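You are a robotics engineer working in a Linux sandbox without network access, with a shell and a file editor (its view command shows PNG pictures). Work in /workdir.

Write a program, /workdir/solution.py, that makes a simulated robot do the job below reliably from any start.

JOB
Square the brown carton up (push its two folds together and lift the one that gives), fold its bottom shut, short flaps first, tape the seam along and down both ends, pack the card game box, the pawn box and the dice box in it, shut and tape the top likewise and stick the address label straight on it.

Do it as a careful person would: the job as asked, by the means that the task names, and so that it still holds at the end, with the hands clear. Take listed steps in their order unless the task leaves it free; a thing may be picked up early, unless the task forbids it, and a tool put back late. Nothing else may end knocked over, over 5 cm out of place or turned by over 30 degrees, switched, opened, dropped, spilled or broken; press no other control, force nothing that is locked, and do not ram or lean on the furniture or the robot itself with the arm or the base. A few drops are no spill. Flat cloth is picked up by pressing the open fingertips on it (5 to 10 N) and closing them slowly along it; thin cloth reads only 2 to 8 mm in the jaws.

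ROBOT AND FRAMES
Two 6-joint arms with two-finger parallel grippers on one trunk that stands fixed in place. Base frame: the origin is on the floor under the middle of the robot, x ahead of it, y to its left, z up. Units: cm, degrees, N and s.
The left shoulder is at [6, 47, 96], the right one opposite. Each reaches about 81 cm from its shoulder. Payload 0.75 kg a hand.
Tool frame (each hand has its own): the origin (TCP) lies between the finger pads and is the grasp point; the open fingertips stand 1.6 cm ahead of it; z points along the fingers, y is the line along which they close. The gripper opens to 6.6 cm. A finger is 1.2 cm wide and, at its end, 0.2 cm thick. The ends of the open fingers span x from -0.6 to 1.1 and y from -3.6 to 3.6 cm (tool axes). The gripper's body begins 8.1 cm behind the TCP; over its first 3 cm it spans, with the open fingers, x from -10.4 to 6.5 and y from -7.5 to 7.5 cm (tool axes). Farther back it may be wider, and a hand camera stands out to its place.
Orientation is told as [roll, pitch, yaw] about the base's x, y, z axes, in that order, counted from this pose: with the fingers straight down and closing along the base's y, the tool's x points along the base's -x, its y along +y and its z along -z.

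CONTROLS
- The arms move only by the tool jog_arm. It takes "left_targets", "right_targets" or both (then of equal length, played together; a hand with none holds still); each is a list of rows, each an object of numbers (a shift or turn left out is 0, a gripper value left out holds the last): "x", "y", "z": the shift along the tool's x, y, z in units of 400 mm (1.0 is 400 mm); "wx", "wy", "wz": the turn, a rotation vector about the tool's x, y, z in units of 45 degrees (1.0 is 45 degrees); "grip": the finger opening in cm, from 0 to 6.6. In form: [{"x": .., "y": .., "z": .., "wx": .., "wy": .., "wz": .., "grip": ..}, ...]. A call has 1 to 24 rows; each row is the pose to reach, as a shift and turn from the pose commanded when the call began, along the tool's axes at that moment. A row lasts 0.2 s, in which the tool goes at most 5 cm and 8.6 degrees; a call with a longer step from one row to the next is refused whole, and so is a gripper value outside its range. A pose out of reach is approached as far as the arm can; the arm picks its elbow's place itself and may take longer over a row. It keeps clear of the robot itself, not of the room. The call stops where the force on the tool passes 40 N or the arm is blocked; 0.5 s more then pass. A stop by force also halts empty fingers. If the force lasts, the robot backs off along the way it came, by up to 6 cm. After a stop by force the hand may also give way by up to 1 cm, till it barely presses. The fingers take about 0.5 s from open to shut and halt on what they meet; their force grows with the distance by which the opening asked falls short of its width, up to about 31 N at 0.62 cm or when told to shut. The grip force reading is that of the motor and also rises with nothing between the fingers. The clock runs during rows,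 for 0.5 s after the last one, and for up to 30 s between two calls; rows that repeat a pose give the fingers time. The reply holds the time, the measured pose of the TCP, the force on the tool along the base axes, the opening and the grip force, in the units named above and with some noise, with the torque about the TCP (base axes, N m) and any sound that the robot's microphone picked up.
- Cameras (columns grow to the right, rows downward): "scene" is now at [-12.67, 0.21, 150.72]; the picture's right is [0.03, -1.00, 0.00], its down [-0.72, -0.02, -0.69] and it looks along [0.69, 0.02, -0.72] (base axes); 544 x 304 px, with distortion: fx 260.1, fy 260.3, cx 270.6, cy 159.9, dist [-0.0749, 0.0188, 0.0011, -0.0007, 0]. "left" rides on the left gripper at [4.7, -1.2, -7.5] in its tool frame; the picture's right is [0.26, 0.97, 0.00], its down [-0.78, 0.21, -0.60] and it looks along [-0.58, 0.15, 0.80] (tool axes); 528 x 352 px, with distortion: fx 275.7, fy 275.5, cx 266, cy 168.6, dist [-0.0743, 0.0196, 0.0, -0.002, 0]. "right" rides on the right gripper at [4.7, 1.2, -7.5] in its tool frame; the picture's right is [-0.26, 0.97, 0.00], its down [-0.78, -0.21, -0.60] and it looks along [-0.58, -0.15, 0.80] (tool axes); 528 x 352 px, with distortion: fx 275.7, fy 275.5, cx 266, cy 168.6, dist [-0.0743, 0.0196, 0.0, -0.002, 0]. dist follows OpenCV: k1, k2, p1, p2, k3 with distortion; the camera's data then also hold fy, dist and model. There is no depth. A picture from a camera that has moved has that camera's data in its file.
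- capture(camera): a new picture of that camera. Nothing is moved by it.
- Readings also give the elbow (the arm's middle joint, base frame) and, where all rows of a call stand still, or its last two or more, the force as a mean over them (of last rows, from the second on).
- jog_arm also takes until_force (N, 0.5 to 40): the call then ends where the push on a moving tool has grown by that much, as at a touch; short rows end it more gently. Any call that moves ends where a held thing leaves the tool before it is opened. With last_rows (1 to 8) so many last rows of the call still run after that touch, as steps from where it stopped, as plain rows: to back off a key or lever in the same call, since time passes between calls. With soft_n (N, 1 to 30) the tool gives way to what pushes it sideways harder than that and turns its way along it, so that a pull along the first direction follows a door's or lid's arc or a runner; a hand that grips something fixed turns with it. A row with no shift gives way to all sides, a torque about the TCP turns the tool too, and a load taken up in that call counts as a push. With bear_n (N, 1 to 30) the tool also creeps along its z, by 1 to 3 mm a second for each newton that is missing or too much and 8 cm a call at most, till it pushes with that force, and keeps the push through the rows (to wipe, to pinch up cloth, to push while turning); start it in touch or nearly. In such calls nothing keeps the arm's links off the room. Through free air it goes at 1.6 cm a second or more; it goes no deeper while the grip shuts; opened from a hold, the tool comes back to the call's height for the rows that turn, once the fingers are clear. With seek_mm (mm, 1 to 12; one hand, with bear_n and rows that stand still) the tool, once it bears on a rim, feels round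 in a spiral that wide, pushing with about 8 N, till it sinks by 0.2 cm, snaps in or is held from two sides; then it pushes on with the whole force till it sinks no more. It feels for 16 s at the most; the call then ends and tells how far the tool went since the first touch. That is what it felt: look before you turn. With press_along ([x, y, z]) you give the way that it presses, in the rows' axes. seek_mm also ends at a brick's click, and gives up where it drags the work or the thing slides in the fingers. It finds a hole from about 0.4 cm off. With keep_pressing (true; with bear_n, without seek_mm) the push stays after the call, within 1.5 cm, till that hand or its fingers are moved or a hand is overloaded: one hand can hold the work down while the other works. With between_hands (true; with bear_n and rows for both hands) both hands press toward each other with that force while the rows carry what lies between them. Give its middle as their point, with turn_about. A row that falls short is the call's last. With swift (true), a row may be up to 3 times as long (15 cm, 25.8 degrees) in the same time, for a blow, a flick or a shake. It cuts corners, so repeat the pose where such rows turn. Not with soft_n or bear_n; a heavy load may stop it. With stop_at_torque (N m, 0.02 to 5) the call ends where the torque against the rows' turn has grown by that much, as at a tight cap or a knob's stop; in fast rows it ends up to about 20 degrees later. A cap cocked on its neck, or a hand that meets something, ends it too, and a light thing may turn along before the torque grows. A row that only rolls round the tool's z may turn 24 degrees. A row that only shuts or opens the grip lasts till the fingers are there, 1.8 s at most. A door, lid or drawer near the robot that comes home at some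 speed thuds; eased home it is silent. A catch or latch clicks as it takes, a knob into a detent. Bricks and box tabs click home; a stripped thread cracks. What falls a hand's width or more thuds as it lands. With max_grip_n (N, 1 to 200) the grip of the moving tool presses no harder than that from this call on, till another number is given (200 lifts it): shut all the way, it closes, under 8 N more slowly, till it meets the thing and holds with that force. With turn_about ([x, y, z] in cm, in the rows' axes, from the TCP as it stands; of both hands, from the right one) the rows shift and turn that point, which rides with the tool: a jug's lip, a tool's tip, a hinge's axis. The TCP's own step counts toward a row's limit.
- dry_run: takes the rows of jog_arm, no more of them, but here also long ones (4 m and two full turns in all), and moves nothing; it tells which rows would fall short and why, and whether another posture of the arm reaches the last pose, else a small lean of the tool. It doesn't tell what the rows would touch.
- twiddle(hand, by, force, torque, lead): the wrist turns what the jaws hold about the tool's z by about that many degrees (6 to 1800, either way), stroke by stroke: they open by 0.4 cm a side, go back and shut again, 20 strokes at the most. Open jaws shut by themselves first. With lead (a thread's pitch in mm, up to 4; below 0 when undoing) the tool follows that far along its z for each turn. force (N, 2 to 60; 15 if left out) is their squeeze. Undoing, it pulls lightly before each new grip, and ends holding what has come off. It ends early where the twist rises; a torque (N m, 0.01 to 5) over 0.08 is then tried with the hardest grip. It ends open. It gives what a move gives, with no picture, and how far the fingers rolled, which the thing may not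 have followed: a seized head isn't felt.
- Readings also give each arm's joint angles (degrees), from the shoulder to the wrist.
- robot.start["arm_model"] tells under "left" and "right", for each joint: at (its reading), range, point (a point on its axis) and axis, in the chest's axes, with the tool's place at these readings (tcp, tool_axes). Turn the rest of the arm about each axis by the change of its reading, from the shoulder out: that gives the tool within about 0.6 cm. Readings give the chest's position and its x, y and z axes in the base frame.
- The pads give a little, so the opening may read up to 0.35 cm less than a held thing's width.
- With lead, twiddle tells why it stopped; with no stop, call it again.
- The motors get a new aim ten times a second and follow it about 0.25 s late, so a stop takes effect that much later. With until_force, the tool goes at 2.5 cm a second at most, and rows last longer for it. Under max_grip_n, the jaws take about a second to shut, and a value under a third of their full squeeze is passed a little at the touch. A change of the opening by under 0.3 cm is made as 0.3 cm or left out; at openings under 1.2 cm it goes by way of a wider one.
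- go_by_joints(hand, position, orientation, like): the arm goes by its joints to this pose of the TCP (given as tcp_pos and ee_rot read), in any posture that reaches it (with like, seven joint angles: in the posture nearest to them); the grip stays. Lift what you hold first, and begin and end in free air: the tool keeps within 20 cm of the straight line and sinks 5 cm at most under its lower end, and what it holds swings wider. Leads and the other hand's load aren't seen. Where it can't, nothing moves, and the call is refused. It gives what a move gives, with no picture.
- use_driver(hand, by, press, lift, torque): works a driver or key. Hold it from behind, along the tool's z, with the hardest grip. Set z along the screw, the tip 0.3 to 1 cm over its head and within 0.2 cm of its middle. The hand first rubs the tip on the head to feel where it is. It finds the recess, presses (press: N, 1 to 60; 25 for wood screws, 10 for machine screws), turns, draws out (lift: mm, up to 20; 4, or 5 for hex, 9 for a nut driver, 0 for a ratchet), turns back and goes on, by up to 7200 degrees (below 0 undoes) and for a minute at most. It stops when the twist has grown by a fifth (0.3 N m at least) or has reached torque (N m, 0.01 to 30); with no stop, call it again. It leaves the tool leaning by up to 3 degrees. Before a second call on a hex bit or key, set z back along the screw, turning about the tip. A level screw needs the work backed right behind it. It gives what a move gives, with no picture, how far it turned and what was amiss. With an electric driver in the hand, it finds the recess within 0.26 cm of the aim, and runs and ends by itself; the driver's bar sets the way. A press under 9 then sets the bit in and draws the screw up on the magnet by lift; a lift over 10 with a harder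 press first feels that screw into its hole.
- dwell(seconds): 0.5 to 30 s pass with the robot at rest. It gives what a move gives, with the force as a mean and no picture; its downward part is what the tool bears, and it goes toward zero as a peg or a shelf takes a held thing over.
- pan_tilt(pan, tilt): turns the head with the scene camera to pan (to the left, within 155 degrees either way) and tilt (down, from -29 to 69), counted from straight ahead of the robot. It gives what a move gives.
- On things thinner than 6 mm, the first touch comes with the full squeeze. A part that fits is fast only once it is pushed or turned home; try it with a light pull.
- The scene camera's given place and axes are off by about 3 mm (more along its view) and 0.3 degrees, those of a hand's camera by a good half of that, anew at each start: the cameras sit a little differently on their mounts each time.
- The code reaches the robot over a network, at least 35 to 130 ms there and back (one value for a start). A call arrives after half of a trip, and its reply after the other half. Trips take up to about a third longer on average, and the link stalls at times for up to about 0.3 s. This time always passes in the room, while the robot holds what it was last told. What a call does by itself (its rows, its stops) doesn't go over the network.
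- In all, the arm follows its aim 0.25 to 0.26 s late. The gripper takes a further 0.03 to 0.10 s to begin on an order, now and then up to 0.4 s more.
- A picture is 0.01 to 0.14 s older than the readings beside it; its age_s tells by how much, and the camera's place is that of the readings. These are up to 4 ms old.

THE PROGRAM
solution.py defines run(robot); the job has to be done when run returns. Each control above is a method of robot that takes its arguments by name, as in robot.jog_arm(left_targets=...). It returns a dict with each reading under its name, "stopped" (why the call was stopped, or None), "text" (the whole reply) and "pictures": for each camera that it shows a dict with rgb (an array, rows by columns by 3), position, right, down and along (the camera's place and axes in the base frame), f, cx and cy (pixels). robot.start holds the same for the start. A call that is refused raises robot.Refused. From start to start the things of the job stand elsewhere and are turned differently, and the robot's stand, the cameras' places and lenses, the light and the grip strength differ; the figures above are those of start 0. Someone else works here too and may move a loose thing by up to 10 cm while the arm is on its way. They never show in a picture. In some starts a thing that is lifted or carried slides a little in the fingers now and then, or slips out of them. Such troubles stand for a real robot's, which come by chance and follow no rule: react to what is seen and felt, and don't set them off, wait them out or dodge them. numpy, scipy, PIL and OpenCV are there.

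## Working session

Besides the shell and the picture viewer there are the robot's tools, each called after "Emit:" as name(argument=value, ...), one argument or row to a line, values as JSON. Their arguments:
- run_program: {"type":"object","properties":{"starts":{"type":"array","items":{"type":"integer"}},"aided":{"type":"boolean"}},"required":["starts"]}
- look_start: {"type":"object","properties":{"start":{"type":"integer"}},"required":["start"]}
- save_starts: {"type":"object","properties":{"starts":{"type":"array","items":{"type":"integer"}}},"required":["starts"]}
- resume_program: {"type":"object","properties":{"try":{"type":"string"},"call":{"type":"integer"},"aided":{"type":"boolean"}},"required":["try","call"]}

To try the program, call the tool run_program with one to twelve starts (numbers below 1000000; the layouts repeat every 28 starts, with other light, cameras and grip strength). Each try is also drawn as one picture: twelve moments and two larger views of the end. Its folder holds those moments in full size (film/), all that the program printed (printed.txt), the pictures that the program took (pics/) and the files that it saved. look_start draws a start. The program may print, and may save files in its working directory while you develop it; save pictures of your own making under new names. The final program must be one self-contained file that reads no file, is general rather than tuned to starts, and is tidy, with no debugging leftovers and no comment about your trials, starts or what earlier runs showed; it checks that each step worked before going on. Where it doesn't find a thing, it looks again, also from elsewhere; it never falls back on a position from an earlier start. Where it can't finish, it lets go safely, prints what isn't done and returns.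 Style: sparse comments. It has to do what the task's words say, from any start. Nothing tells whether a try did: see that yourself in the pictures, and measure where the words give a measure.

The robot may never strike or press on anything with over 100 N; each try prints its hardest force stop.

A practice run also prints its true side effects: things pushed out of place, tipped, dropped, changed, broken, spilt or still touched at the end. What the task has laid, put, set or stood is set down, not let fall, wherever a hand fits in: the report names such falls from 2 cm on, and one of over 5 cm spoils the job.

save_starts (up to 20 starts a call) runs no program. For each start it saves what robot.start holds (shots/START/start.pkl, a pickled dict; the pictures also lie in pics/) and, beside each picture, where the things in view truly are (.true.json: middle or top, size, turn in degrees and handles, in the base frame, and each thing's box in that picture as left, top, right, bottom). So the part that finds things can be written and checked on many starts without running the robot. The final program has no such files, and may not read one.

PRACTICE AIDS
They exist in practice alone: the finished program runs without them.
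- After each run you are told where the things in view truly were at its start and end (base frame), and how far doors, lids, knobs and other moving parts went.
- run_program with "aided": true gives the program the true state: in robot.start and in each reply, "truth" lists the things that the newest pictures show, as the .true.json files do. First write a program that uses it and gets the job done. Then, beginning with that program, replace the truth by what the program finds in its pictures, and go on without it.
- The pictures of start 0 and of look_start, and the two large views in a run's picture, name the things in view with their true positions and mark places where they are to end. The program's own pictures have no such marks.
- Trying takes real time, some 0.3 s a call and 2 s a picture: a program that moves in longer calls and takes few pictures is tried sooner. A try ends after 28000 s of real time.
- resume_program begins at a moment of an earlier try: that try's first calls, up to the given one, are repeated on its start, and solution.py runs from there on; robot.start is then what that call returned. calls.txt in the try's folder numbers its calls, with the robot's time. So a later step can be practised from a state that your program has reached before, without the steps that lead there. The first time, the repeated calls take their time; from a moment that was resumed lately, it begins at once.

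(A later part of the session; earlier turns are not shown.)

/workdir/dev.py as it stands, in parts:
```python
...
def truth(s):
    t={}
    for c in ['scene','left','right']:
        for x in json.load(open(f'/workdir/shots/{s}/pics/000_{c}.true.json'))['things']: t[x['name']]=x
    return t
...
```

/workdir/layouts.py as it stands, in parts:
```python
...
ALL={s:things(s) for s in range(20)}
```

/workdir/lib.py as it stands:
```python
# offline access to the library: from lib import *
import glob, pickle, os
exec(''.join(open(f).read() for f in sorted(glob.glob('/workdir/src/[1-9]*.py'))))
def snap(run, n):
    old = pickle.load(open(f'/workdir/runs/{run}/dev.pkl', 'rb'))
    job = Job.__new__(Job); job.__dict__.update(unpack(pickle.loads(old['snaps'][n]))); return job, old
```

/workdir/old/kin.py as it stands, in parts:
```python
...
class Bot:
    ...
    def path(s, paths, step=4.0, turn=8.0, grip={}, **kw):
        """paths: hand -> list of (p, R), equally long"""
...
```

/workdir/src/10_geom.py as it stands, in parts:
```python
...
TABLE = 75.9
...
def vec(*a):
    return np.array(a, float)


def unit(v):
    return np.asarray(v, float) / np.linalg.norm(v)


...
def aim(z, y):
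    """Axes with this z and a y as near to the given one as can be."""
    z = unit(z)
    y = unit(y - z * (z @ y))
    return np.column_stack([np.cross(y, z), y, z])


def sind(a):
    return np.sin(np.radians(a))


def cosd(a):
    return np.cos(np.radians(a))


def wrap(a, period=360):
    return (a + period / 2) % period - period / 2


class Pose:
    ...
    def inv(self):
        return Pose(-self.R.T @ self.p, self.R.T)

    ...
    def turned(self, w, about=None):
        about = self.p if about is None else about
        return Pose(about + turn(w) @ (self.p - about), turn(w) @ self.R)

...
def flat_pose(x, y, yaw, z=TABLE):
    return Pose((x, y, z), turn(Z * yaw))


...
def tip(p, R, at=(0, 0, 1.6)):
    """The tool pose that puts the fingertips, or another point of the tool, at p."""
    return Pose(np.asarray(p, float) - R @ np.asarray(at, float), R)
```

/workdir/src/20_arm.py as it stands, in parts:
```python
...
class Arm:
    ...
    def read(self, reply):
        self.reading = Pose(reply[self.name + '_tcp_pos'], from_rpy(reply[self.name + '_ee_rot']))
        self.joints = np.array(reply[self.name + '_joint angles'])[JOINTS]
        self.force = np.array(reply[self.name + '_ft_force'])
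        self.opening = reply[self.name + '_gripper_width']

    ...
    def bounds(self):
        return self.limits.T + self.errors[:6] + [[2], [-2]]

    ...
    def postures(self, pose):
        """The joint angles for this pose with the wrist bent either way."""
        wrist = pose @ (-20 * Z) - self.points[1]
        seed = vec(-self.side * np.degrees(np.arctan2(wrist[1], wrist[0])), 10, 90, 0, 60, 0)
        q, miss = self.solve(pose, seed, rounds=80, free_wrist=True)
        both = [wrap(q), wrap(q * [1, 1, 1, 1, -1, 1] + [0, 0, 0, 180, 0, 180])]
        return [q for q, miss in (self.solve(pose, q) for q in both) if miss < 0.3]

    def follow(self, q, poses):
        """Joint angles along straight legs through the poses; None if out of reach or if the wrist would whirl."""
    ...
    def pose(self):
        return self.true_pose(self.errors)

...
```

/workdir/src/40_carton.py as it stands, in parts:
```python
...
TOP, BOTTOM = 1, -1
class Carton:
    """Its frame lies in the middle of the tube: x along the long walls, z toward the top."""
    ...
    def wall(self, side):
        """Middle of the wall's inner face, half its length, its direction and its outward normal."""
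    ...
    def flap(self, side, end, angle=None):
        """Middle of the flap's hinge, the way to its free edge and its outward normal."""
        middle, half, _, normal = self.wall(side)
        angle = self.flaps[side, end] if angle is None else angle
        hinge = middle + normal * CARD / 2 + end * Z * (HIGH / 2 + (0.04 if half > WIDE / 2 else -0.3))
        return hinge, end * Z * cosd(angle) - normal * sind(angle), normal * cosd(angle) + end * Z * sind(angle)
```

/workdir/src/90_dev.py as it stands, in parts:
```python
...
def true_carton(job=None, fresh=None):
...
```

```bash
cd /workdir && python3 - <<'E'
from lib import *
import lib
j,old=snap('058_start0',237)
class S_: pass
lib.SPY=S_(); lib.SPY.truth={}; lib.SPY.fresh={}
for e in old['log']:
    lib.SPY.truth.update(e['truth'])
    if e['n']>=228 and len(e['truth'])>5:
        c=true_carton(j,e['truth']); jj,_=snap('058_start0',e['n'])
        print(e['n'],e['call'],*[np.round(c.pose.inv()@(a.pose@vec(0,s*a.opening/2,1.6)),1) for a in (jj.left,jj.right) for s in (1,-1)], jj.left.opening, jj.right.opening)
print(old['log'][-1]['left_gripper_width'],old['log'][-1]['left_gripper_force'],len(old['log'][-1]['truth']))
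W={'left':([39.5,-27.3,97.4]),'back':[48.1,-20,88.9]}
c=Carton(Pose(),87.6); a=[];b=[]
for k,v in W.items(): m,_,_,n=c.wall(k); a.append(m+.2*n); b.append(v)
for k,v in {'right':[48.7,-5.2,95.4],'left':[44.7,-25.4,104.2],'front':[40.3,-12.4,104.2],'back':[53.4,-17.9,96]}.items(): h,d,_=c.flap(k,TOP); a.append(h+4*d); b.append(v)
a,b=np.array(a),np.array(b)+(.39,.15,0); R=Rotation.align_vectors(b-b.mean(0),a-a.mean(0))[0].as_matrix(); K=Pose(b.mean(0)-R@a.mean(0),R)
print(*[np.round(K.inv()@(a.pose@vec(0,s*a.opening/2,1.6)),1) for a in (j.left,j.right) for s in (1,-1)])
E
```

```text
228 capture [-7.8 -8.8  2.6] [-11.8  -4.3   2.6] [11.8  4.4  2.2] [7.8 8.9 2.3] 6.05 5.99
229 jog_arm [-7.  -8.4  2.5] [-11.1  -4.    2.4] [11.4  4.1  2.1] [7.4 8.6 2.3] 6.09 6.08
230 capture [-7.  -8.4  2.5] [-11.1  -4.    2.4] [11.4  4.1  2.1] [7.4 8.6 2.3] 6.09 6.08
231 jog_arm [-6.9 -8.4  2.5] [-11.1  -3.9   2.4] [11.5  4.1  2.1] [7.4 8.6 2.3] 6.09 6.08
232 capture [-6.9 -8.4  2.5] [-11.1  -3.9   2.4] [11.5  4.1  2.2] [7.4 8.6 2.3] 6.09 6.08
233 jog_arm [-6.9 -8.5  2.5] [-11.1  -4.1   2.5] [11.5  4.2  2. ] [7.5 8.7 2.2] 6.08 6.08
234 capture [-6.9 -8.5  2.5] [-11.1  -4.1   2.5] [11.5  4.2  2. ] [7.5 8.7 2.2] 6.08 6.08
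235 jog_arm [-7.1 -8.5  2.6] [-11.3  -4.2   2.6] [11.5  4.1  2.1] [7.3 8.6 2.2] 6.08 6.08
236 capture [-7.1 -8.5  2.6] [-11.3  -4.1   2.6] [11.5  4.1  2.1] [7.4 8.6 2.2] 6.08 6.08
237 jog_arm [-7.2 -8.7  3.5] [-11.5  -4.5   3.1] [11.2  4.1  2.5] [7.  8.4 2.3] 5.96 6.01
5.96 0.2 16
[-7.2 -8.7  3.9] [-11.4  -4.5   3.3] [11.3  4.2  2.7] [7.  8.4 2.2]
```

```bash
cd /workdir; cat layouts.py; python3 - <<'E'
from lib import *
from layouts import ALL
for s in range(20):
    t=ALL[s]; b=t['packing board']; B=flat_pose(*b['centre'][:2],b['yaw']+90)
    f=lambda k:(lambda p:f"({p[0]:5.1f},{p[1]:5.1f},{wrap(t[k]['yaw']-B.yaw,180):4.0f})")(B.inv()@np.array(t[k]['centre'])) if k in t else '-'
    print(f"{s:2d} B({B.p[0]:.1f},{B.p[1]:5.1f},{B.yaw:3.0f})",*[f(k) for k in ('brown carton left wall','card game box','pawn box','dice box','address label')])
print({k:ALL[0][k] for k in ('card game box','address label','label feeder')})
E
```

```text
import json,glob,pickle
def things(s):
    th={}
    for f in glob.glob(f'/workdir/shots/{s}/pics/*.true.json'):
        d=json.load(open(f))
        for t in (d if isinstance(d,list) else d.get('things',d)): th[t['name']]=t
    return th
ALL={s:things(s) for s in range(20)}Traceback (most recent call last):
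  File "<stdin>", line 6, in <module>
  File "<stdin>", line 5, in <lambda>
  File "<stdin>", line 5, in <lambda>
KeyError: 'yaw'
```

```bash
cd /workdir && python3 - <<'E'
from lib import *
from layouts import ALL
for s in range(20):
    t=ALL[s]; b=t['packing board']; B=flat_pose(*b['centre'][:2],b['yaw']+90)
    f=lambda k:(lambda p:f"({p[0]:5.1f},{p[1]:5.1f},{wrap(t[k].get('yaw',B.yaw)-B.yaw,180):3.0f})")(B.inv()@np.array(t[k]['centre'])) if k in t else '-'
    print(f"{s:2d} B({B.p[0]:.1f},{B.p[1]:5.1f},{B.yaw:3.0f})",*[f(k) for k in ('brown carton left wall','card game box','pawn box','dice box','address label')])
print({k:ALL[0][k] for k in ('card game box','address label','label feeder')})
E
```

```text
 0 B(47.5,-17.5, -7) ( -2.1, 11.0,  0) (-12.7, 25.4,-87) (  3.4, 23.6, -9) (-17.7, 32.9, 72) (  8.7, 35.6,-90)
 1 B(48.4,-22.1,-14) ( -1.9, 11.0,  0) (-15.9, 24.6,-63) ( -6.4, 42.7,-44) ( -9.9, 35.1,-87) (  9.1, 35.5,-90)
 2 B(52.9, -4.9, 15) ( -2.0, 11.1,  0) (-12.5, 25.6,-87) ( -0.9, 25.5,-87) (-14.1, 34.7, 84) (  9.0, 35.6,-90)
 3 B(50.4,-20.2,  5) ( -4.7,  8.3,  0) (-16.4, 25.4,-17) (  2.2, 22.5,-11) (-10.7, 42.5,-89) (  9.2, 35.4,-90)
 4 B(45.1, -7.5,  4) ( -1.9, 11.1,  0) (-16.9, 27.4, 12) ( -0.8, 25.5,-87) (-11.9, 37.0,-88) (  9.2, 35.4,-90)
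 5 B(44.8,-22.7,  2) (  4.5, 14.1,  0) (-11.9, 34.3, 22) ( -1.7, 32.4,-31) (-14.3, 43.9,-88) (  9.0, 35.5,-90)
 6 B(47.6,-11.9,  7) ( -2.0, 11.0,  0) (-11.3, 28.8, 42) (  0.5, 37.6, 20) (-15.1, 42.3, 17) (  9.1, 35.5,-90)
 7 B(48.3,-12.9,  6) ( -1.9, 11.0,  0) (-14.9, 31.0,-68) ( 10.0, 22.7, 78) (-13.9, 42.1, 47) (  9.4, 35.4,-90)
 8 B(48.6,-18.1, -4) ( -2.1, 11.0,  0) (-10.9, 26.0,-16) ( -6.5, 43.6,-10) (-18.2, 39.1, 86) (  8.8, 35.5,-90)
 9 B(47.0,-24.5, -4) ( -1.9, 11.0,  0) (-14.9, 30.7,-66) ( -3.6, 29.3,-33) (-10.8, 39.3,-72) (  9.3, 35.4,-90)
10 B(49.9,-15.4, 11) ( -1.9, 11.0,  0) (-12.5, 25.4,-87) (  1.9, 23.8, 70) (-13.0, 34.0, 77) (  9.0, 35.4,-90)
11 B(44.7,-23.1, -6) ( -2.0, 11.0,  0) (-12.3, 25.6,-87) (  1.5, 22.7,-82) (-15.6, 43.0,-79) (  9.3, 35.4,-90)
12 B(49.8,-10.0,-10) ( -2.0, 11.0,  0) (-15.6, 26.2,-36) (  8.9, 23.5, 82) (-14.4, 41.8,-60) (  8.9, 35.5,-90)
13 B(47.9,-14.5,-11) ( -2.0, 11.0,  0) (-14.7, 26.1, 40) ( -1.7, 29.0,-77) (-11.8, 37.7,-17) (  8.8, 35.6,-90)
14 B(45.1,-22.4, -7) (  0.8, 10.7,  0) (-10.3, 25.4,-16) (  6.2, 23.7,-37) (-17.6, 37.3, 39) (  8.9, 35.6,-90)
15 B(47.5, -9.1, 10) ( -1.9, 11.0,  0) (-12.4, 25.5,-87) ( -1.5, 36.6,-75) (-12.0, 42.3, 46) (  9.2, 35.4,-90)
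16 B(49.4,-11.8,  5) ( -2.0, 11.0,  0) (-15.8, 34.1,-30) ( -2.3, 34.5, 10) (-10.1, 45.1,-62) (  8.9, 35.5,-90)
17 B(47.4,-16.6,  6) ( -2.0, 11.1,  0) (-10.6, 25.3,-57) (  0.2, 25.6,  7) (-14.7, 36.4, 38) (  9.1, 35.5,-90)
18 B(50.5,-23.9, -8) ( -2.0, 11.0,  0) (-11.9, 27.0, 66) ( -3.4, 43.0, 21) (-16.0, 41.3, 87) (  9.2, 35.4,-90)
19 B(49.9, -8.6, -1) ( -2.0, 11.1,  0) (-12.4, 25.6,-87) ( -1.0, 36.9,-62) (-15.3, 38.6, 23) (  9.1, 35.5,-90)
{'card game box': {'name': 'card game box', 'centre': [38.0, 9.3, 77.0], 'size': [5.6, 9.0, 2.2], 'yaw': -94.0, 'tilt': 0, 'foot_top_z': [75.9, 78.1], 'box': [196, 28, 256, 112]}, 'address label': {'name': 'address label', 'centre': [60.5, 16.8, 83.4], 'size': [7.6, 11.4, 0.0], 'yaw': -97.0, 'tilt': 0, 'foot_top_z': [83.3, 83.5], 'box': [207, 204, 277, 265]}, 'label feeder': {'name': 'label feeder', 'centre': [63.1, 16.5, 79.6], 'size': [12.0, 11.8, 7.5], 'yaw': -97.0, 'tilt': 0, 'foot_top_z': [75.9, 83.4], 'box': [191, 187, 281, 275]}}
```

```bash
cd /workdir && nproc && cat > tmp/optflip.py <<'E'
import sys; sys.path.insert(0,'/workdir')
from lib import *
import itertools
from multiprocessing import Pool
j,_=snap('057_start0',220); L,R=j.left,j.right
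for a in (L,R): a.errors[:]=0
def toward(az, pitch): return vec(cosd(az) * cosd(pitch), sind(az) * cosd(pitch), -sind(pitch))
w=6.6;b=42;depth=7.4
d = w / (np.tan(np.radians(b)) + 1 / np.tan(np.radians(b)))
mid = vec(-11.4 + d / cosd(b) / 2, 8.4 - d / sind(b) / 2, 0); axis=unit(-mid)
def track(arm,spot,az,dyaw,sense,up,a0,a1,bend):
    def hand(t,lift,off=0):
        K=flat_pose(*spot,az+dyaw*min(1,2*t),TABLE + lift + 10.8 + t * (depth + 0.45 - 10.8)); K=K.turned(K.R@axis*180*sense*t)
        a=(a0+a1)/2*cosd(180*t)+(a0-a1)/2+bend*sense*sind(180*t); z=toward(-b,0)*arm.side
        return K @ tip(arm.side * mid - z * off, aim(z * cosd(a) - Z * sind(a), np.cross(Z, z) * up*arm.side*arm.side))
    way = [(0,10,6),(0, 0), (0, 3)] + [(t, 3 + 8 * min(1, 6 * t, 6 - 6 * t)) for t in np.linspace(0, 1, 13)[1:]] + [(1, 0),(1,0,5),(1,10,6)]
    ts=[t for t in (arm.follow(q,[hand(*x) for x in way]) for q in arm.postures(hand(*way[0]))) if t is not None]
    def cost(t): return np.abs(np.diff(t,axis=0)).max()+np.maximum(20-np.minimum(t-arm.bounds[0],arm.bounds[1]-t),0).max()
    return min([cost(t) for t in ts]+[99])
CASES=[((43,-17),-30),((50,-15),-26),((42.7,-21.5),-34),((46,-21),-26),((43,-14),-26)]
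def job(p):
    worst=0
    for c in CASES:
        worst=max(worst,track({'L':L,'R':R}[p[0]],*c,*p[1:]))
        if worst>30: break
    return round(float(worst),1),p
if __name__=='__main__':
    ps=[('L',dy,s,u,a0,a1,bd) for dy in (-10,-20,-30) for s in (1,-1) for u,a0,a1 in ((1,3,27),(1,20,27),(-1,16,5),(-1,16,20)) for bd in (-25,0,25)]
    ps+=[('R',dy,s,u,26,26,bd) for dy in (-10,-20,-30) for s in (1,-1) for u in (1,-1) for bd in (-25,0,25)]
    r=Pool().map(job,ps)
    for k in 'LR':
        for dy in (-10,-20,-30):
            for s in (1,-1): print(sorted(x for x in r if x[1][:3]==(k,dy,s))[:2])
E
time OMP_NUM_THREADS=1 python3 tmp/optflip.py; python3 -c "
from layouts import ALL
print([(s,k[:4],t['centre'][2],t['tilt']) for s in ALL for k,t in ALL[s].items() if 'box' in k and (t['tilt'] or t['foot_top_z'][0]!=75.9)], ALL[0]['packing board'])"
```

```text
2
[(30.7, ('L', -10, 1, 1, 3, 27, 25)), (37.6, ('L', -10, 1, -1, 16, 20, 0))]
[(25.9, ('L', -10, -1, -1, 16, 5, 25)), (27.1, ('L', -10, -1, -1, 16, 20, 0))]
[(17.3, ('L', -20, 1, 1, 3, 27, 25)), (24.1, ('L', -20, 1, 1, 20, 27, 0))]
[(25.7, ('L', -20, -1, -1, 16, 5, 25)), (28.7, ('L', -20, -1, -1, 16, 20, 0))]
[(16.0, ('L', -30, 1, 1, 3, 27, 25)), (22.3, ('L', -30, 1, -1, 16, 20, 0))]
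[(25.7, ('L', -30, -1, -1, 16, 5, 25)), (29.7, ('L', -30, -1, 1, 20, 27, 0))]
[(99.0, ('R', -10, 1, -1, 26, 26, -25)), (99.0, ('R', -10, 1, -1, 26, 26, 0))]
[(30.1, ('R', -10, -1, 1, 26, 26, -25)), (30.9, ('R', -10, -1, -1, 26, 26, 25))]
[(99.0, ('R', -20, 1, -1, 26, 26, -25)), (99.0, ('R', -20, 1, -1, 26, 26, 0))]
[(23.8, ('R', -20, -1, 1, 26, 26, 0)), (25.0, ('R', -20, -1, 1, 26, 26, 25))]
[(30.5, ('R', -30, 1, 1, 26, 26, 25)), (99.0, ('R', -30, 1, -1, 26, 26, -25))]
[(23.2, ('R', -30, -1, 1, 26, 26, 0)), (25.5, ('R', -30, -1, 1, 26, 26, -25))]
[(16, 'dice', 76.7, 13)] {'name': 'packing board', 'centre': [47.5, -17.5, 75.4], 'size': [88.0, 38.0, 0.9], 'yaw': -97.0, 'tilt': 0, 'foot_top_z': [75.0, 75.9], 'box': [44, -23, 370, 232]}
real	0m5.907s
user	0m9.:00s
sys	0m0.074s
```

```bash
cd /workdir && python3 - <<'E'
s=open('tmp/optflip.py').read()
s=s.replace("""    def hand(t,lift,off=0):
        K=flat_pose(*spot,az+dyaw*min(1,2*t),""","""    def hand(t,lift,off=0,m=0):
        K=flat_pose(*(np.array(spot)+(vec(42,-16)-spot)*m),dyaw if m or t else az,""")
s=s.replace("way = [(0,10,6),(0, 0), (0, 3)] + [(t, 3 + 8 * min(1, 6 * t, 6 - 6 * t)) for t in np.linspace(0, 1, 13)[1:]] + [(1, 0),(1,0,5),(1,10,6)]",
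"way = [(0,9,4),(0, 0), (0, 3)] + [(t, 11,0,1) for t in np.linspace(0, 1, 13)] + [(1,3),(1, 0),(1,0,4),(1,11,4)]")
s=s.replace("(-10,-20,-30)","(-35,-45,-55,-65)").replace("(-25,0,25)","(-25,-12,0,12,25)")
open('tmp/optflip.py','w').write(s)
E
time OMP_NUM_THREADS=1 python3 tmp/optflip.py
```

```text
[(99.0, ('L', -35, 1, -1, 16, 5, -25)), (99.0, ('L', -35, 1, -1, 16, 5, -12))]
[(26.8, ('L', -35, -1, -1, 16, 5, -12)), (26.8, ('L', -35, -1, -1, 16, 5, 0))]
[(17.7, ('L', -45, 1, 1, 3, 27, 12)), (19.4, ('L', -45, 1, 1, 3, 27, 25))]
[(34.0, ('L', -45, -1, -1, 16, 5, -25)), (34.0, ('L', -45, -1, -1, 16, 5, -12))]
[(20.5, ('L', -55, 1, 1, 3, 27, -12)), (20.5, ('L', -55, 1, 1, 3, 27, 0))]
[(31.0, ('L', -55, -1, 1, 3, 27, -25)), (31.3, ('L', -55, -1, -1, 16, 20, 25))]
[(29.1, ('L', -65, 1, 1, 3, 27, 0)), (29.1, ('L', -65, 1, 1, 3, 27, 12))]
[(30.1, ('L', -65, -1, -1, 16, 5, 0)), (30.1, ('L', -65, -1, -1, 16, 5, 12))]
[(99.0, ('R', -35, 1, -1, 26, 26, -25)), (99.0, ('R', -35, 1, -1, 26, 26, -12))]
[(99.0, ('R', -35, -1, -1, 26, 26, -25)), (99.0, ('R', -35, -1, -1, 26, 26, -12))]
[(27.6, ('R', -45, 1, -1, 26, 26, 0)), (27.6, ('R', -45, 1, -1, 26, 26, 12))]
[(27.6, ('R', -45, -1, 1, 26, 26, -25)), (27.6, ('R', -45, -1, 1, 26, 26, -12))]
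[(28.8, ('R', -55, 1, -1, 26, 26, -25)), (28.8, ('R', -55, 1, -1, 26, 26, -12))]
[(28.8, ('R', -55, -1, 1, 26, 26, -25)), (28.8, ('R', -55, -1, 1, 26, 26, -12))]
[(29.7, ('R', -65, 1, -1, 26, 26, -25)), (29.7, ('R', -65, 1, -1, 26, 26, -12))]
[(29.6, ('R', -65, -1, 1, 26, 26, -25)), (29.6, ('R', -65, -1, 1, 26, 26, -12))]
real	0m15.261s
user	0m27.620s
sys	0m0.085s
```

```bash
cd /workdir && cat > tmp/optflip.py <<'E'
import sys; sys.path.insert(0,'/workdir')
from lib import *
from multiprocessing import Pool
j,_=snap('057_start0',220); L,R=j.left,j.right
for a in (L,R): a.errors[:]=0
def toward(az, pitch): return vec(cosd(az) * cosd(pitch), sind(az) * cosd(pitch), -sind(pitch))
depth=7.4; b=45
mid = vec(-11.4 + 2.33, 8.4 - 2.33, 0); axis=unit(-mid)
def track(arm,spot,az,y0,y1,sense,up,a0,a1,bend):
    def hand(t,lift,off=0,m=0):
        K=flat_pose(*(np.array(spot)+(vec(42,-16)-spot)*m),y0+(y1-y0)*t if m or t else az,TABLE + lift + 10.8 + t * (depth + 0.45 - 10.8)); K=K.turned(K.R@axis*180*sense*t)
        a=(a0+a1)/2*cosd(180*t)+(a0-a1)/2+bend*sense*sind(180*t); z=toward(-b,0)*arm.side
        return K @ tip(arm.side * mid - z * off, aim(z * cosd(a) - Z * sind(a), np.cross(Z, z) * up))
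    way = [(0,6,4),(0,0,4),(0, 0), (0, 3)] + [(t, 11,0,1) for t in np.linspace(0, 1, 13)] + [(1,3),(1, 0),(1,0,4),(1,6,4)]
    ts=[t for t in (arm.follow(q,[hand(*x) for x in way]) for q in arm.postures(hand(*way[0]))) if t is not None]
    def cost(t):
        s=np.abs(np.diff(t,axis=0)).max(); m=np.minimum(t-arm.bounds[0],arm.bounds[1]-t)
        return round(s+2*max(0,12-m.min())),round(s),round(m.min()),int(m.min(0).argmin()),round(float(m.min(1).argmin()/len(t)),1)
    return min([cost(t) for t in ts]+[(99,)])
CASES=[((50,-15),-28),((42.7,-21.5),-34),((46,-21),-28),((43,-14),-28),((43,-17),-31)]
def job(p):
    worst=(0,)
    for k,c in enumerate(CASES):
        worst=max(worst,track({'L':L,'R':R}[p[0]],*c,*p[1:])+(k,))
        if worst[0]>40: break
    return worst,p
if __name__=='__main__':
    ys=[(-40,-50),(-40,-60),(-50,-50),(-50,-60),(-32,-55)]
    ps=[('L',*y,s,u,a0,a1,bd) for y in ys for s in (1,-1) for u,a0,a1 in ((1,3,27),(1,15,27),(-1,16,5),(-1,16,20)) for bd in (-20,0,20)]
    ps+=[('R',*y,s,u,26,26,bd) for y in ys for s in (1,-1) for u in (1,-1) for bd in (-20,0,20)]
    r=Pool().map(job,ps)
    for y in ys:
        for s in (1,-1): print(*[sorted(x for x in r if x[1][:4]==(k,*y,s))[0] for k in 'LR'])
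E
time OMP_NUM_THREADS=1 python3 tmp/optflip.py
```

```text
((13, 13, 25, 1, 0.1, 3), ('L', -40, -50, 1, 1, 3, 27, 20)) ((12, 11, 12, 1, 0.1, 0), ('R', -40, -50, 1, -1, 26, 26, 0))
((15, 13, 11, 5, 0.1, 3), ('L', -40, -50, -1, -1, 16, 5, -20)) ((12, 11, 12, 1, 0.1, 0), ('R', -40, -50, -1, 1, 26, 26, -20))
((11, 11, 25, 1, 0.1, 3), ('L', -40, -60, 1, 1, 3, 27, 0)) ((12, 11, 12, 1, 0.1, 0), ('R', -40, -60, 1, -1, 26, 26, 0))
((16, 13, 11, 5, 0.1, 3), ('L', -40, -60, -1, -1, 16, 20, -20)) ((12, 11, 12, 1, 0.1, 0), ('R', -40, -60, -1, 1, 26, 26, -20))
((16, 16, 25, 1, 0.1, 3), ('L', -50, -50, 1, 1, 3, 27, 0)) ((14, 13, 12, 1, 0.1, 0), ('R', -50, -50, 1, -1, 26, 26, 0))
((23, 21, 11, 5, 0.1, 3), ('L', -50, -50, -1, -1, 16, 5, -20)) ((13, 13, 12, 1, 0.1, 0), ('R', -50, -50, -1, 1, 26, 26, -20))
((16, 16, 25, 1, 0.1, 3), ('L', -50, -60, 1, 1, 3, 27, 0)) ((14, 13, 12, 1, 0.1, 0), ('R', -50, -60, 1, -1, 26, 26, -20))
((23, 21, 11, 5, 0.1, 3), ('L', -50, -60, -1, -1, 16, 20, -20)) ((13, 13, 12, 1, 0.1, 0), ('R', -50, -60, -1, 1, 26, 26, -20))
((12, 12, 24, 5, 0.9, 3), ('L', -32, -55, 1, -1, 16, 20, 0)) ((12, 11, 12, 1, 0.1, 0), ('R', -32, -55, 1, -1, 26, 26, 0))
((17, 11, 9, 1, 0.9, 2), ('L', -32, -55, -1, -1, 16, 5, 0)) ((11, 10, 12, 1, 0.1, 0), ('R', -32, -55, -1, 1, 26, 26, -20))
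real	0m19.325s
user	0m36.023s
sys	0m0.095s
```

```bash
cd /workdir && for r in 021 032 027; do sed -n '/^RESUME/,$p' runs/${r}_start0/solution.py | grep -v "^$" | cut -c1-220 | tail -${N:-24}; echo ----; done; cut -c1-150 runs/021_start0/log.txt | grep -v "T bc\|t(old" | tail -32
```

```text
RESUME = ('020_start0', 32)
def experiment(j):
    L, R = j.left, j.right
    C = flat_pose(46.8 + .39, -9.3 + .15, j.board.yaw)
    u = C.R @ Y
    def r(th, back=0, up=0):
        tilt = np.interp(th, [2, 30, 70, 100, 150], [3.5, 3.5, 10, 10, 4])
        return C @ tip(vec(-1, -11 - 16 * cosd(th) + 6.5 - back, 1.6 + 16 * sind(th) + up), from_rpy((tilt, 0, 0)), (0, 3.3, 1.6))
    j.drive({L: [L.goal.shifted(-8 * u + 1.5 * Z)], R: [R.goal.shifted(-8 * u + 0.5 * Z)]}, speed=5, push={L: -3 * u, R: 3 * u}); S(L, R); ANG(); T('left wall')
    C = C.shifted(-8 * u)
    j.drive({R: [r(95), r(105)], L: [L.goal]}, speed=6, push={R: 3 * u - 8 * Z, L: -2 * u}); S(L, R); ANG(); T('left wall')
    j.move(L, L.goal.shifted(8 * u + 3 * Z), L.goal.shifted(20 * u + 16 * Z)); ANG(); j.picture('scene')
    for th in (120, 135, 148):
        j.move(R, r(th - 7), r(th), speed=6, push={R: 1.5 * u - 6 * Z}); S(R); ANG(); T('left wall')
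    j.picture('scene')
    j.move(R, *[r(t) for t in (135, 120, 105, 90)], speed=8); ANG()
    j.move(R, R.goal.shifted(vec(0, -2, 4)), R.goal.shifted(vec(0, -14, 8)), speed=8); ANG()
    for s in (0.5, 3): j.robot.dwell(seconds=s); ANG()
    T('left wall'); j.picture('scene')
----
RESUME = ('027_start0', 58)
def experiment(j):
    L, R = j.left, j.right
    j.move(R, R.goal.shifted(vec(0, -15, 5)))
    c = j.planned = TC(j)
    def wid(a): return float(np.interp(a, [45, 75], [3.0, 1.3]))
    def at(arm, a, off=0.0, up=0):
        s = arm.side
        pitch = np.interp(a, [90, 130], [55, 63]); r = np.interp(a, [45, 90], [6.0, 5.2])
        h, d, n = c.flap('right' if s > 0 else 'left', BOTTOM, a)
        inward = -(c.pose.R @ c.wall('right' if s > 0 else 'left')[3])
        Rt = aim(inward * cosd(pitch) - Z * sind(pitch), s * Z)
        return tip(c.pose @ (h + d * r + n * (0.2 + off)) + up * Z, Rt, (0, -s * wid(a) / 2, 1.6))
    def both(*angles, **k): return {a: [at(a, x, **k) for x in angles] for a in (L, R)}
    for a in (R, L): j.reach(a, at(a, 0, 4, up=4), [at(a, x) for x in (0, 30, 60, 90, 130)], grip=3)
    j.drive(both(0, off=1))
    j.drive(both(10, 20, 30, 45), speed=4); S(L, R); TC(j)
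    for a in (60, 75, 90, 105, 120, 135):
        j.drive(both(a), speed=4, grip=wid(a)); S(L, R); k = TC(j)
        if abs(k.angle - 83) > 15: break
    j.drive(both(120, 100, 80, 60), speed=4); TC(j)
    j.drive(both(30, off=3, up=3)); TC(j); j.robot.dwell(seconds=5); TC(j)
----
    j.move(R, way[1]); j.move(R, way[2], speed=6); j.grip(R, 0); S(R)
    R.load = (0.08, vec(0, 0, 10))
    j.move(R, *way[3:-1], speed=8); S(R); TC(j)
    R.load = (0.0, vec(0, 0, 10))
    j.move(R, way[-1], speed=3); S(R); j.grip(R, 4)
    j.move(R, hand(at(1, 0), -3), speed=8); j.planned = Carton(at(1, 0), c.angle)
def experiment(j):
    L, R = j.left, j.right
    stand(j)
    c = j.planned = TC(j)
    m = c.pose @ c.wall('back')[0]
    F = flat_pose(m[0], m[1], c.pose.yaw + 90, 93.7)
    def at(arm, a, off=0.0, r=7, up=0, pitch=50):
        s = arm.side
        p = vec(0.4, s * (11.2 - r * sind(a) + (0.5 + off) * cosd(a)), r * cosd(a) + 0.5 * sind(a) + up)
        return F @ tip(p, aim(vec(0, -s * cosd(pitch), -sind(pitch)), X * s))
    def both(*angles, **k): return {a: [at(a, x, **k) for x in angles] for a in (L, R)}
    j.reach(R, at(R, 0, 5, up=6), grip=2.4); j.reach(L, at(L, 0, 5, up=6), grip=2.4)
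    j.drive(both(0, off=2)); S(L, R); Q(L, R); TC(j)
    j.drive(both(0), speed=4); S(L, R); TC(j)
    for a in (10, 20, 30, 45, 60, 75, 90, 105):
        j.work(both(a), speed=4); S(L, R); TC(j)
    for a in (90, 70, 50, 30):
        j.drive(both(a), speed=4); S(L, R); TC(j)
----
[33] l tip [46.1 -5.7 77.6] miss [ 0.2  0.5 -0.2 -0.1 -0.2 -0.2] F [-6.4  8.8  1.4] w 5.0
[33] r tip [ 43.9 -24.3  92.9] miss [ 0.6 -0.3  0.4 -0.1  0.4  0.2] F [4.1 1.4 1.9] w 6.59
[33]   wall 96.0 bottom l=0 f=0 b=0 top l=0 f=0 b=0
[34] l tip [48.8 -3.7 77.6] miss [ 0.  -0.6  2.1  2.6  1.8 -0.2] F [ 2.6 10.1 -0.2] w 5.0
[34] r tip [ 45.4 -21.9  92.4] miss [-0.8  0.6 -2.   0.5 -1.3  0. ] F [ -7.6 -12.2  14.5] w 6.59
[34]   wall 106.1 bottom l=0 f=0 b=0 top l=0 f=0 b=0
[35]   wall 107.9 bottom l=-0 f=1 b=0 top l=-0 f=0 b=0
[37] r tip [ 45.1 -16.4  90.3] miss [-0.4  0.6  0.4 -0.2  0.4 -0.6] F [-4.6 -3.5  2.2] w 6.59
[37]   wall 121.8 bottom l=-0 r=-0 f=1 b=0 top f=0 b=0
[38] r tip [ 45.3 -13.4  88. ] miss [-0.3  0.5  0.2 -0.4  0.1 -0.5] F [-4.9 -6.3  4.7] w 6.59
[38]   wall 135.0 bottom l=-0 r=-0 f=1 b=0 top f=0 b=0
[39] r tip [ 46.7 -11.5  87.9] miss [ 0.8 -1.4 -1.1  0.7 -0.2  2.2] F [-11.7 -11.8  25.3] w 6.59
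[39]   wall 135.0 bottom l=-0 r=-0 f=1 b=0 top f=0 b=0
[41]   wall 88.4 bottom r=0 f=1 b=0 top r=0 b=0
[42]   wall 83.1 bottom l=-0 r=0 b=0 top r=0 b=0
[43]   wall 83.1 bottom l=-0 r=0 b=0 top r=0 b=0
[44]   wall 83.1 bottom l=-0 r=0 b=0 top r=0 b=0
[45] real time 39.92
```

```bash
cd /workdir && cut -c1-140 runs/032_start0/log.txt | tail -36; for r in 037 044 045; do sed -n '/^def experiment/,$p' runs/${r}_start0/solution.py | head -12 | cut -c1-200; grep " C " runs/${r}_start0/log.txt | cut -c1-120 | head -8; done
```

```text
[60]   C [ 43.9 -14.6  89. ] yaw -75.5 z [ 0. -0. -1.] th 83.2 bottom l=-0 r=0 f=1 b=0 top l=-0 b=0
[66] l tip [42.7 -8.3 99.3] miss [ 0.2 -0.2  0.8  0.9  0.7  0.3] felt [ 2.3 -6.4 -3.2] w 3.04
[66] r tip [ 46.8 -21.4  99.1] miss [-0.1 -0.3 -1.7  0.8 -1.2  0.2] felt [-0.8  3.9 -4.3] w 3.07
[67]   C [ 44.7 -14.7  89. ] yaw -75.1 z [-0. -0. -1.] th 82.9 bottom l=34 r=36 f=-2 b=-2 top l=-0 r=0 f=2
[68] l tip [42.8 -9.2 98.3] miss [-1.  -0.8  0.7  0.8  0.3  0.9] felt [-0.6 -1.2 -4.3] w 2.09
[68] r tip [ 46.5 -20.3  98. ] miss [ 0.5 -0.8 -0.8  0.6 -0.5  0.6] felt [-0.7  2.2 -5.2] w 2.37
[69]   C [ 44.6 -14.8  89. ] yaw -74.8 z [ 0.  0. -1.] th 83.4 bottom l=53 r=50 f=-5 b=-5 top l=-0 r=0 f=1
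[70] l tip [42.5 -9.5 97.9] miss [-2.1 -1.7  0.3  0.5  0.1  2.2] felt [-1.4  1.  -4.1] w 1.2
[70] r tip [ 46.1 -19.3  96.8] miss [ 1.1 -0.7 -0.1  0.1  0.4  1. ] felt [ 2.   1.2 -5.4] w 1.26
[71]   C [ 44.3 -14.5  89. ] yaw -75.0 z [-0. -0. -1.] th 84.6 bottom l=66 r=56 f=-7 b=-4 top l=-0 r=0 f=0
[72] l tip [42.5 -9.4 96.4] miss [-1.8 -1.5  0.3  0.5  0.1  2. ] felt [-1.3  0.9 -2.5] w 1.22
[72] r tip [ 45.9 -19.2  95.4] miss [ 1.2 -0.7  0.4 -0.   0.6  1.1] felt [ 2.3  0.8 -5.7] w 1.25
[73]   C [ 44.5 -14.6  89. ] yaw -75.5 z [-0. -0. -1.] th 87.0 bottom l=79 r=69 f=-5 b=-2 top l=-0 r=0 f=1
[74] l tip [42.1 -9.5 93.6] miss [-0.7 -0.6  0.4  0.2 -0.1  0.6] felt [-1.5  2.1  1.2] w 1.2
[74] r tip [ 45.7 -19.2  93.2] miss [ 0.4 -0.   0.6 -0.3  0.6  0.3] felt [ 1.1 -1.  -0.8] w 1.32
[75]   C [ 44.3 -14.6  89. ] yaw -75.7 z [ 0.  0. -1.] th 87.6 bottom l=101 r=99 f=-1 b=-2 top l=-0 r=0 f=-0
[76] l tip [41.8 -9.  92.1] miss [-0.7 -0.6  0.2  0.  -0.1  0.5] felt [-4.   6.5  3.5] w 1.23
[76] r tip [ 45.6 -19.6  91.9] miss [ 0.4 -0.1  0.7 -0.4  0.7  0.3] felt [-0.1 -2.2  0.9] w 1.3
[77]   C [ 44.2 -14.6  89. ] yaw -75.7 z [ 0. -0. -1.] th 87.6 bottom l=115 r=116 f=-1 b=-2 top l=-0 r=0 b=3
[78] l tip [41.7 -8.5 91.2] miss [-1.  -0.5 -0.1 -0.1 -0.4  0.7] felt [-1.4  2.7 -0.3] w 1.19
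[78] r tip [ 45.6 -19.8  91.9] miss [ 1.9 -0.2  0.2 -0.5  1.2  1.3] felt [ 2.5 -1.2 -8.5] w 1.22
[79]   C [ 44.2 -14.7  89. ] yaw -75.6 z [ 0. -0. -1.] th 87.3 bottom l=115 r=128 f=-1 b=-2 top l=-0 r=0 b=3
[81]   C [ 44.3 -14.6  89. ] yaw -75.5 z [ 0.  0. -1.] th 87.6 bottom l=62 r=66 f=-1 b=-2 top l=-0 r=0 b=2
[83]   C [ 44.3 -14.6  89. ] yaw -75.5 z [ 0.  0. -1.] th 87.6 bottom l=62 r=66 f=-1 b=-2 top l=-0 r=0 b=2
[85]   C [ 44.3 -14.6  89. ] yaw -75.5 z [ 0.  0. -1.] th 87.6 bottom l=62 r=66 f=-1 b=-2 top l=-0 r=0 b=2
[85] real time 48.88
def experiment(j):
    L, R = j.left, j.right
    F = j.planned = upright(j)
    j.drive({a: [a.goal.shifted(vec(0, 4 * a.side, 5))] for a in (L, R)})
    j.move(L, L.goal.shifted(vec(-5, 15, 0)))
    crease(j, F, -1); crease(j, upright(j), 1)
    F = upright(j)
    G = j.planned = flat_pose(42, -14, 90, F.p[2])
    swivel(j, F, G)
    F = upright(j); longs(j, flat_pose(*F.p[:2], wrap(F.yaw - 90, 180), F.p[2]))
[86]   C [ 44.3 -14.6  89. ] yaw -75.5 z [ 0.  0. -1.] th 87.6 bottom l=62 r=66 f=-1 b=-2 top l=-0 r=0 b=2
[93]   C [ 44.3 -14.5  89. ] yaw -75.6 z [ 0.  0. -1.] th 87.4 bottom l=128 r=66 f=-1 b=-2 top l=-0 b=1
[96]   C [ 43.5 -13.9  89. ] yaw -73.0 z [ 0.  0. -1.] th 87.1 bottom l=156 r=66 f=-1 b=-1 top l=-0 b=1
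[99]   C [ 43.6 -14.4  89. ] yaw -73.6 z [ 0.  0. -1.] th 87.4 bottom l=114 r=66 f=-1 b=-1 top l=-0 b=1
[100]   C [ 43.6 -14.4  89. ] yaw -73.6 z [ 0.  0. -1.] th 87.4 bottom l=114 r=66 f=-1 b=-1 top l=-0 b=1
[104]   C [ 43.6 -14.4  89. ] yaw -73.8 z [ 0. -0. -1.] th 87.6 bottom l=96 r=128 f=-1 b=-1 top r=0 b=1
[107]   C [ 43.9 -15.1  89. ] yaw -73.1 z [-0. -0. -1.] th 87.6 bottom l=96 r=157 f=-1 b=-1 top r=0 f=0 b=1
[110]   C [ 43.6 -13.7  89. ] yaw -74.3 z [ 0.  0. -1.] th 87.6 bottom l=96 r=97 f=-1 b=-1 top l=-0 r=0 b=1
def experiment(j):
    L, R = j.left, j.right
    F = across(j); G = flat_pose(42, -15, -25, F.p[2])
    q = Pose(R=turn(90 * Z)); j.planned = G; j.isx = True
    swivel(j, F @ q, G @ q)
    F = j.planned = across(j)
    longs(j, F)
    F = j.planned = across(j)
    j.move(L, straddle(F), grip=6.6, speed=5, push={L: -12 * Z}); S(L)
    j.move(R, R.goal.shifted(vec(0, -3, 4)), speed=6); F = j.planned = across(j)
    j.move(R, R.goal.shifted(vec(0, -18, 4)))
    take_gun(j)
[121]   C [ 42.  -14.1  89. ] yaw -0.4 z [-0.  0. -1.] th 87.6 bottom l=96 r=96 f=-1 b=0 top l=-0 r=0 b=1
[126]   C [ 41.9 -15.4  90.2] yaw -25.2 z [-0.02 -0.05 -1.  ] th 87.6 bottom l=96 r=96 f=-1 b=-2 top l=-0 r=0 b=1
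[130]   C [ 41.9 -15.1  89. ] yaw -25.0 z [ 0.  0. -1.] th 87.6 bottom l=96 r=96 f=-1 b=0 top l=-0 r=0 b=1
[134]   C [ 41.9 -15.1  89. ] yaw -25.0 z [-0.  0. -1.] th 87.6 bottom l=96 r=96 f=-1 b=0 top r=0 f=1 b=1
[136]   C [ 42.7 -14.9  89. ] yaw -24.8 z [ 0.  0. -1.] th 87.6 bottom l=96 r=96 f=10 b=12 top r=0 f=1 b=1
[138]   C [ 44.3 -14.6  89. ] yaw -20.6 z [ 0. -0. -1.] th 87.6 bottom l=96 r=96 f=20 b=17 top r=0 f=1 b=0
[140]   C [ 44.8 -13.7  89. ] yaw -22.0 z [ 0.  0. -1.] th 87.6 bottom l=96 r=95 f=45 b=21 top l=-0 r=0 b=-6
[142]   C [ 45.5 -12.1  88.7] yaw -21.9 z [ 0.  0. -1.] th 87.6 bottom l=94 r=95 f=72 b=20 top l=-0 r=0 b=-18
def experiment(j):
    L, R = j.left, j.right
    F = j.planned = across(j)
    longs(j, F)
    F = j.planned = across(j)
    j.move(L, straddle(F), grip=6.6, speed=5, push={L: -12 * Z}); S(L)
    j.move(R, R.goal.shifted(vec(0, -3, 4)), speed=6); F = j.planned = across(j)
    j.move(R, R.goal.shifted(vec(0, -18, 4)))
    take_gun(j)
    go = goer(j, F)
    j.move(R, R.goal.shifted(6 * Z), speed=10)
    go(16, -2, 90, y=-13, speed=12); go(15, -5, 90, speed=10); j.settle(R); TC(j); GT(j)
[130]   C [ 41.9 -15.1  89. ] yaw -25.0 z [ 0.  0. -1.] th 87.6 bottom l=96 r=96 f=-1 b=0 top l=-0 r=0 b=1
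[134]   C [ 41.9 -15.1  89. ] yaw -25.0 z [-0.  0. -1.] th 87.6 bottom l=96 r=96 f=-1 b=0 top r=0 f=1 b=1
[137]   C [ 42.4 -15.2  89. ] yaw -24.2 z [ 0.  0. -1.] th 87.6 bottom l=96 r=96 f=14 b=17 top r=0 f=1 b=1
[140]   C [ 42.1 -14.8  89. ] yaw -21.8 z [-0.  0. -1.] th 87.6 bottom l=96 r=96 f=56 b=50 top r=0 f=1 b=2
[143]   C [ 41.8 -14.9  89. ] yaw -21.6 z [-0. -0. -1.] th 87.6 bottom l=96 r=96 f=90 b=90 top r=0 f=0 b=2
[144]   C [ 41.8 -14.9  89. ] yaw -21.6 z [-0. -0. -1.] th 87.6 bottom l=96 r=96 f=90 b=90 top r=0 f=0 b=2
[147]   C [ 41.7 -14.8  89. ] yaw -22.0 z [-0.  0. -1.] th 87.6 bottom l=94 r=96 f=90 b=90 top r=0 f=1 b=1
[158]   C [ 41.8 -14.8  89. ] yaw -21.9 z [-0.  0. -1.] th 87.6 bottom l=94 r=96 f=90 b=90 top r=0 f=1 b=1
```

```bash
cd /workdir && cut -c1-100 runs/020_start0/log.txt | grep -v "T bc\|t(old" | sed 's/bottom.*//' | tail -32; grep -n "^\[.* C " runs/027_start0/log.txt | head -3 | cut -c1-130
```

```text
[18] l tip [47.1  3.6 76.3] miss [ 0.1 -0.2 -0.  -0.1 -0.  -0. ] F [ 1.5 -0.6  4.2] w 4.98
[18] r tip [ 42.9 -33.4  76.9] miss [-0.1  0.1  0.3 -0.1  0.  -0. ] F [ 0.4 -0.5  2.1] w 6.59
[20] l tip [47.   2.6 76.3] miss [-0.3  0.1  0.2 -0.1 -0.   0.2] F [-5.1 11.2  4. ] w 5.0
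[20] r tip [ 43.  -32.2  78.7] miss [ 0.3  0.2 -0.2 -0.1  0.3 -0. ] F [ 0.2 -4.9 -3.7] w 6.59
[20]   wall 2.0 
[22] l tip [47.1  2.4 76.3] miss [-0.3 -0.1  0.1  0.  -0.1  0.1] F [-4.4 13.4  4.7] w 4.98
[22] r tip [ 43.1 -32.3  78.5] miss [ 0.4  0.1  0.  -0.1  0.2 -0.2] F [-0.9 -8.3 -3.8] w 6.59
[22]   wall 2.8 
[24] l tip [47.3  2.3 76.3] miss [-0.5 -0.3  0.1  0.1 -0.3  0.2] F [-1.6 13.1  3.3] w 4.98
[24] r tip [ 43.2 -32.3  78.6] miss [ 0.5  0.2 -0.4  0.   0.2 -0.1] F [ -0.1 -10.6  -3.3] w 6.59
[24]   wall 8.0 
[27] l tip [47.2  2.3 76.3] miss [-0.7 -0.   0.3  0.1 -0.3  0.2] F [-0.8 16.8  2.1] w 4.98
[27] r tip [ 43.3 -32.   80.6] miss [ 0.7 -0.1 -0.6  0.2  0.1 -0. ] F [ -1.3 -13.5  -1.8] w 6.61
[27]   wall 15.2 
[28] l tip [47.2  2.3 76.3] miss [-0.7  0.1  0.6  0.1 -0.3  0.2] F [ 8.7  4.5 -1.7] w 4.98
[28] r tip [ 43.7 -30.3  84.8] miss [ 1.1 -0.4 -0.4  0.3  0.2  0.3] F [ -1.  -10.3   0.8] w 6.59
[28]   wall 31.6 
[29] l tip [47.2  2.3 76.4] miss [-0.5  0.1  0.6  0.1 -0.2  0.2] F [ 8.4  2.7 -1.6] w 5.0
[29] r tip [ 43.9 -27.6  88.3] miss [ 1.  -1.  -0.3  0.3  0.4  0.6] F [ 0.5 -7.3  2.6] w 6.59
[29]   wall 47.5 
[30] l tip [47.2  2.3 76.5] miss [-0.3  0.1  0.4  0.1 -0.2  0.3] F [ 7.4  1.7 -3.6] w 5.0
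[30] r tip [ 44.3 -24.4  90.7] miss [ 0.8 -0.6 -0.3  0.2  0.2  0.6] F [-6.7 -8.2  8.5] w 6.59
[30]   wall 62.2 
[31] l tip [47.3  2.4 76.6] miss [-0.3 -0.1  0.4  0.2 -0.1  0.3] F [1.9 4.7 6.1] w 4.98
[31] r tip [ 44.8 -20.3  92.4] miss [ 1.  -0.6 -0.4  0.3  0.5  0.9] F [-3.8 -6.6 13.5] w 6.59
[31]   wall 78.6 
[32] l tip [47.3  2.3 76.6] miss [-0.7 -0.3  0.3  0.2 -0.1  0.3] F [2.7 2.6 4.5] w 4.98
[32] r tip [ 45.  -16.1  92.9] miss [ 1.5 -1.1  0.3  0.1  0.6  0.8] F [-2.6 -4.9  5. ] w 6.59
[32]   wall 94.1 
[34] real time 61.98
1:[46]   C [ 46.7 -17.7  84.2] yaw 83.8 z [ 0.99 -0.11 -0.  ] th 83.1 bottom l=-0 r=0 b=0 top l=-0 r=0 b=0
4:[54]   C [ 43.7 -14.7  91.1] yaw -75.1 z [-0.05 -0.01 -1.  ] th 83.2 bottom l=-0 r=0 f=1 b=-2 top l=-0 r=0 b=0
6:[58]   C [ 43.9 -14.6  89. ] yaw -75.5 z [ 0. -0. -1.] th 83.2 bottom l=-0 r=0 f=1 b=0 top l=-0 r=0 b=0
```

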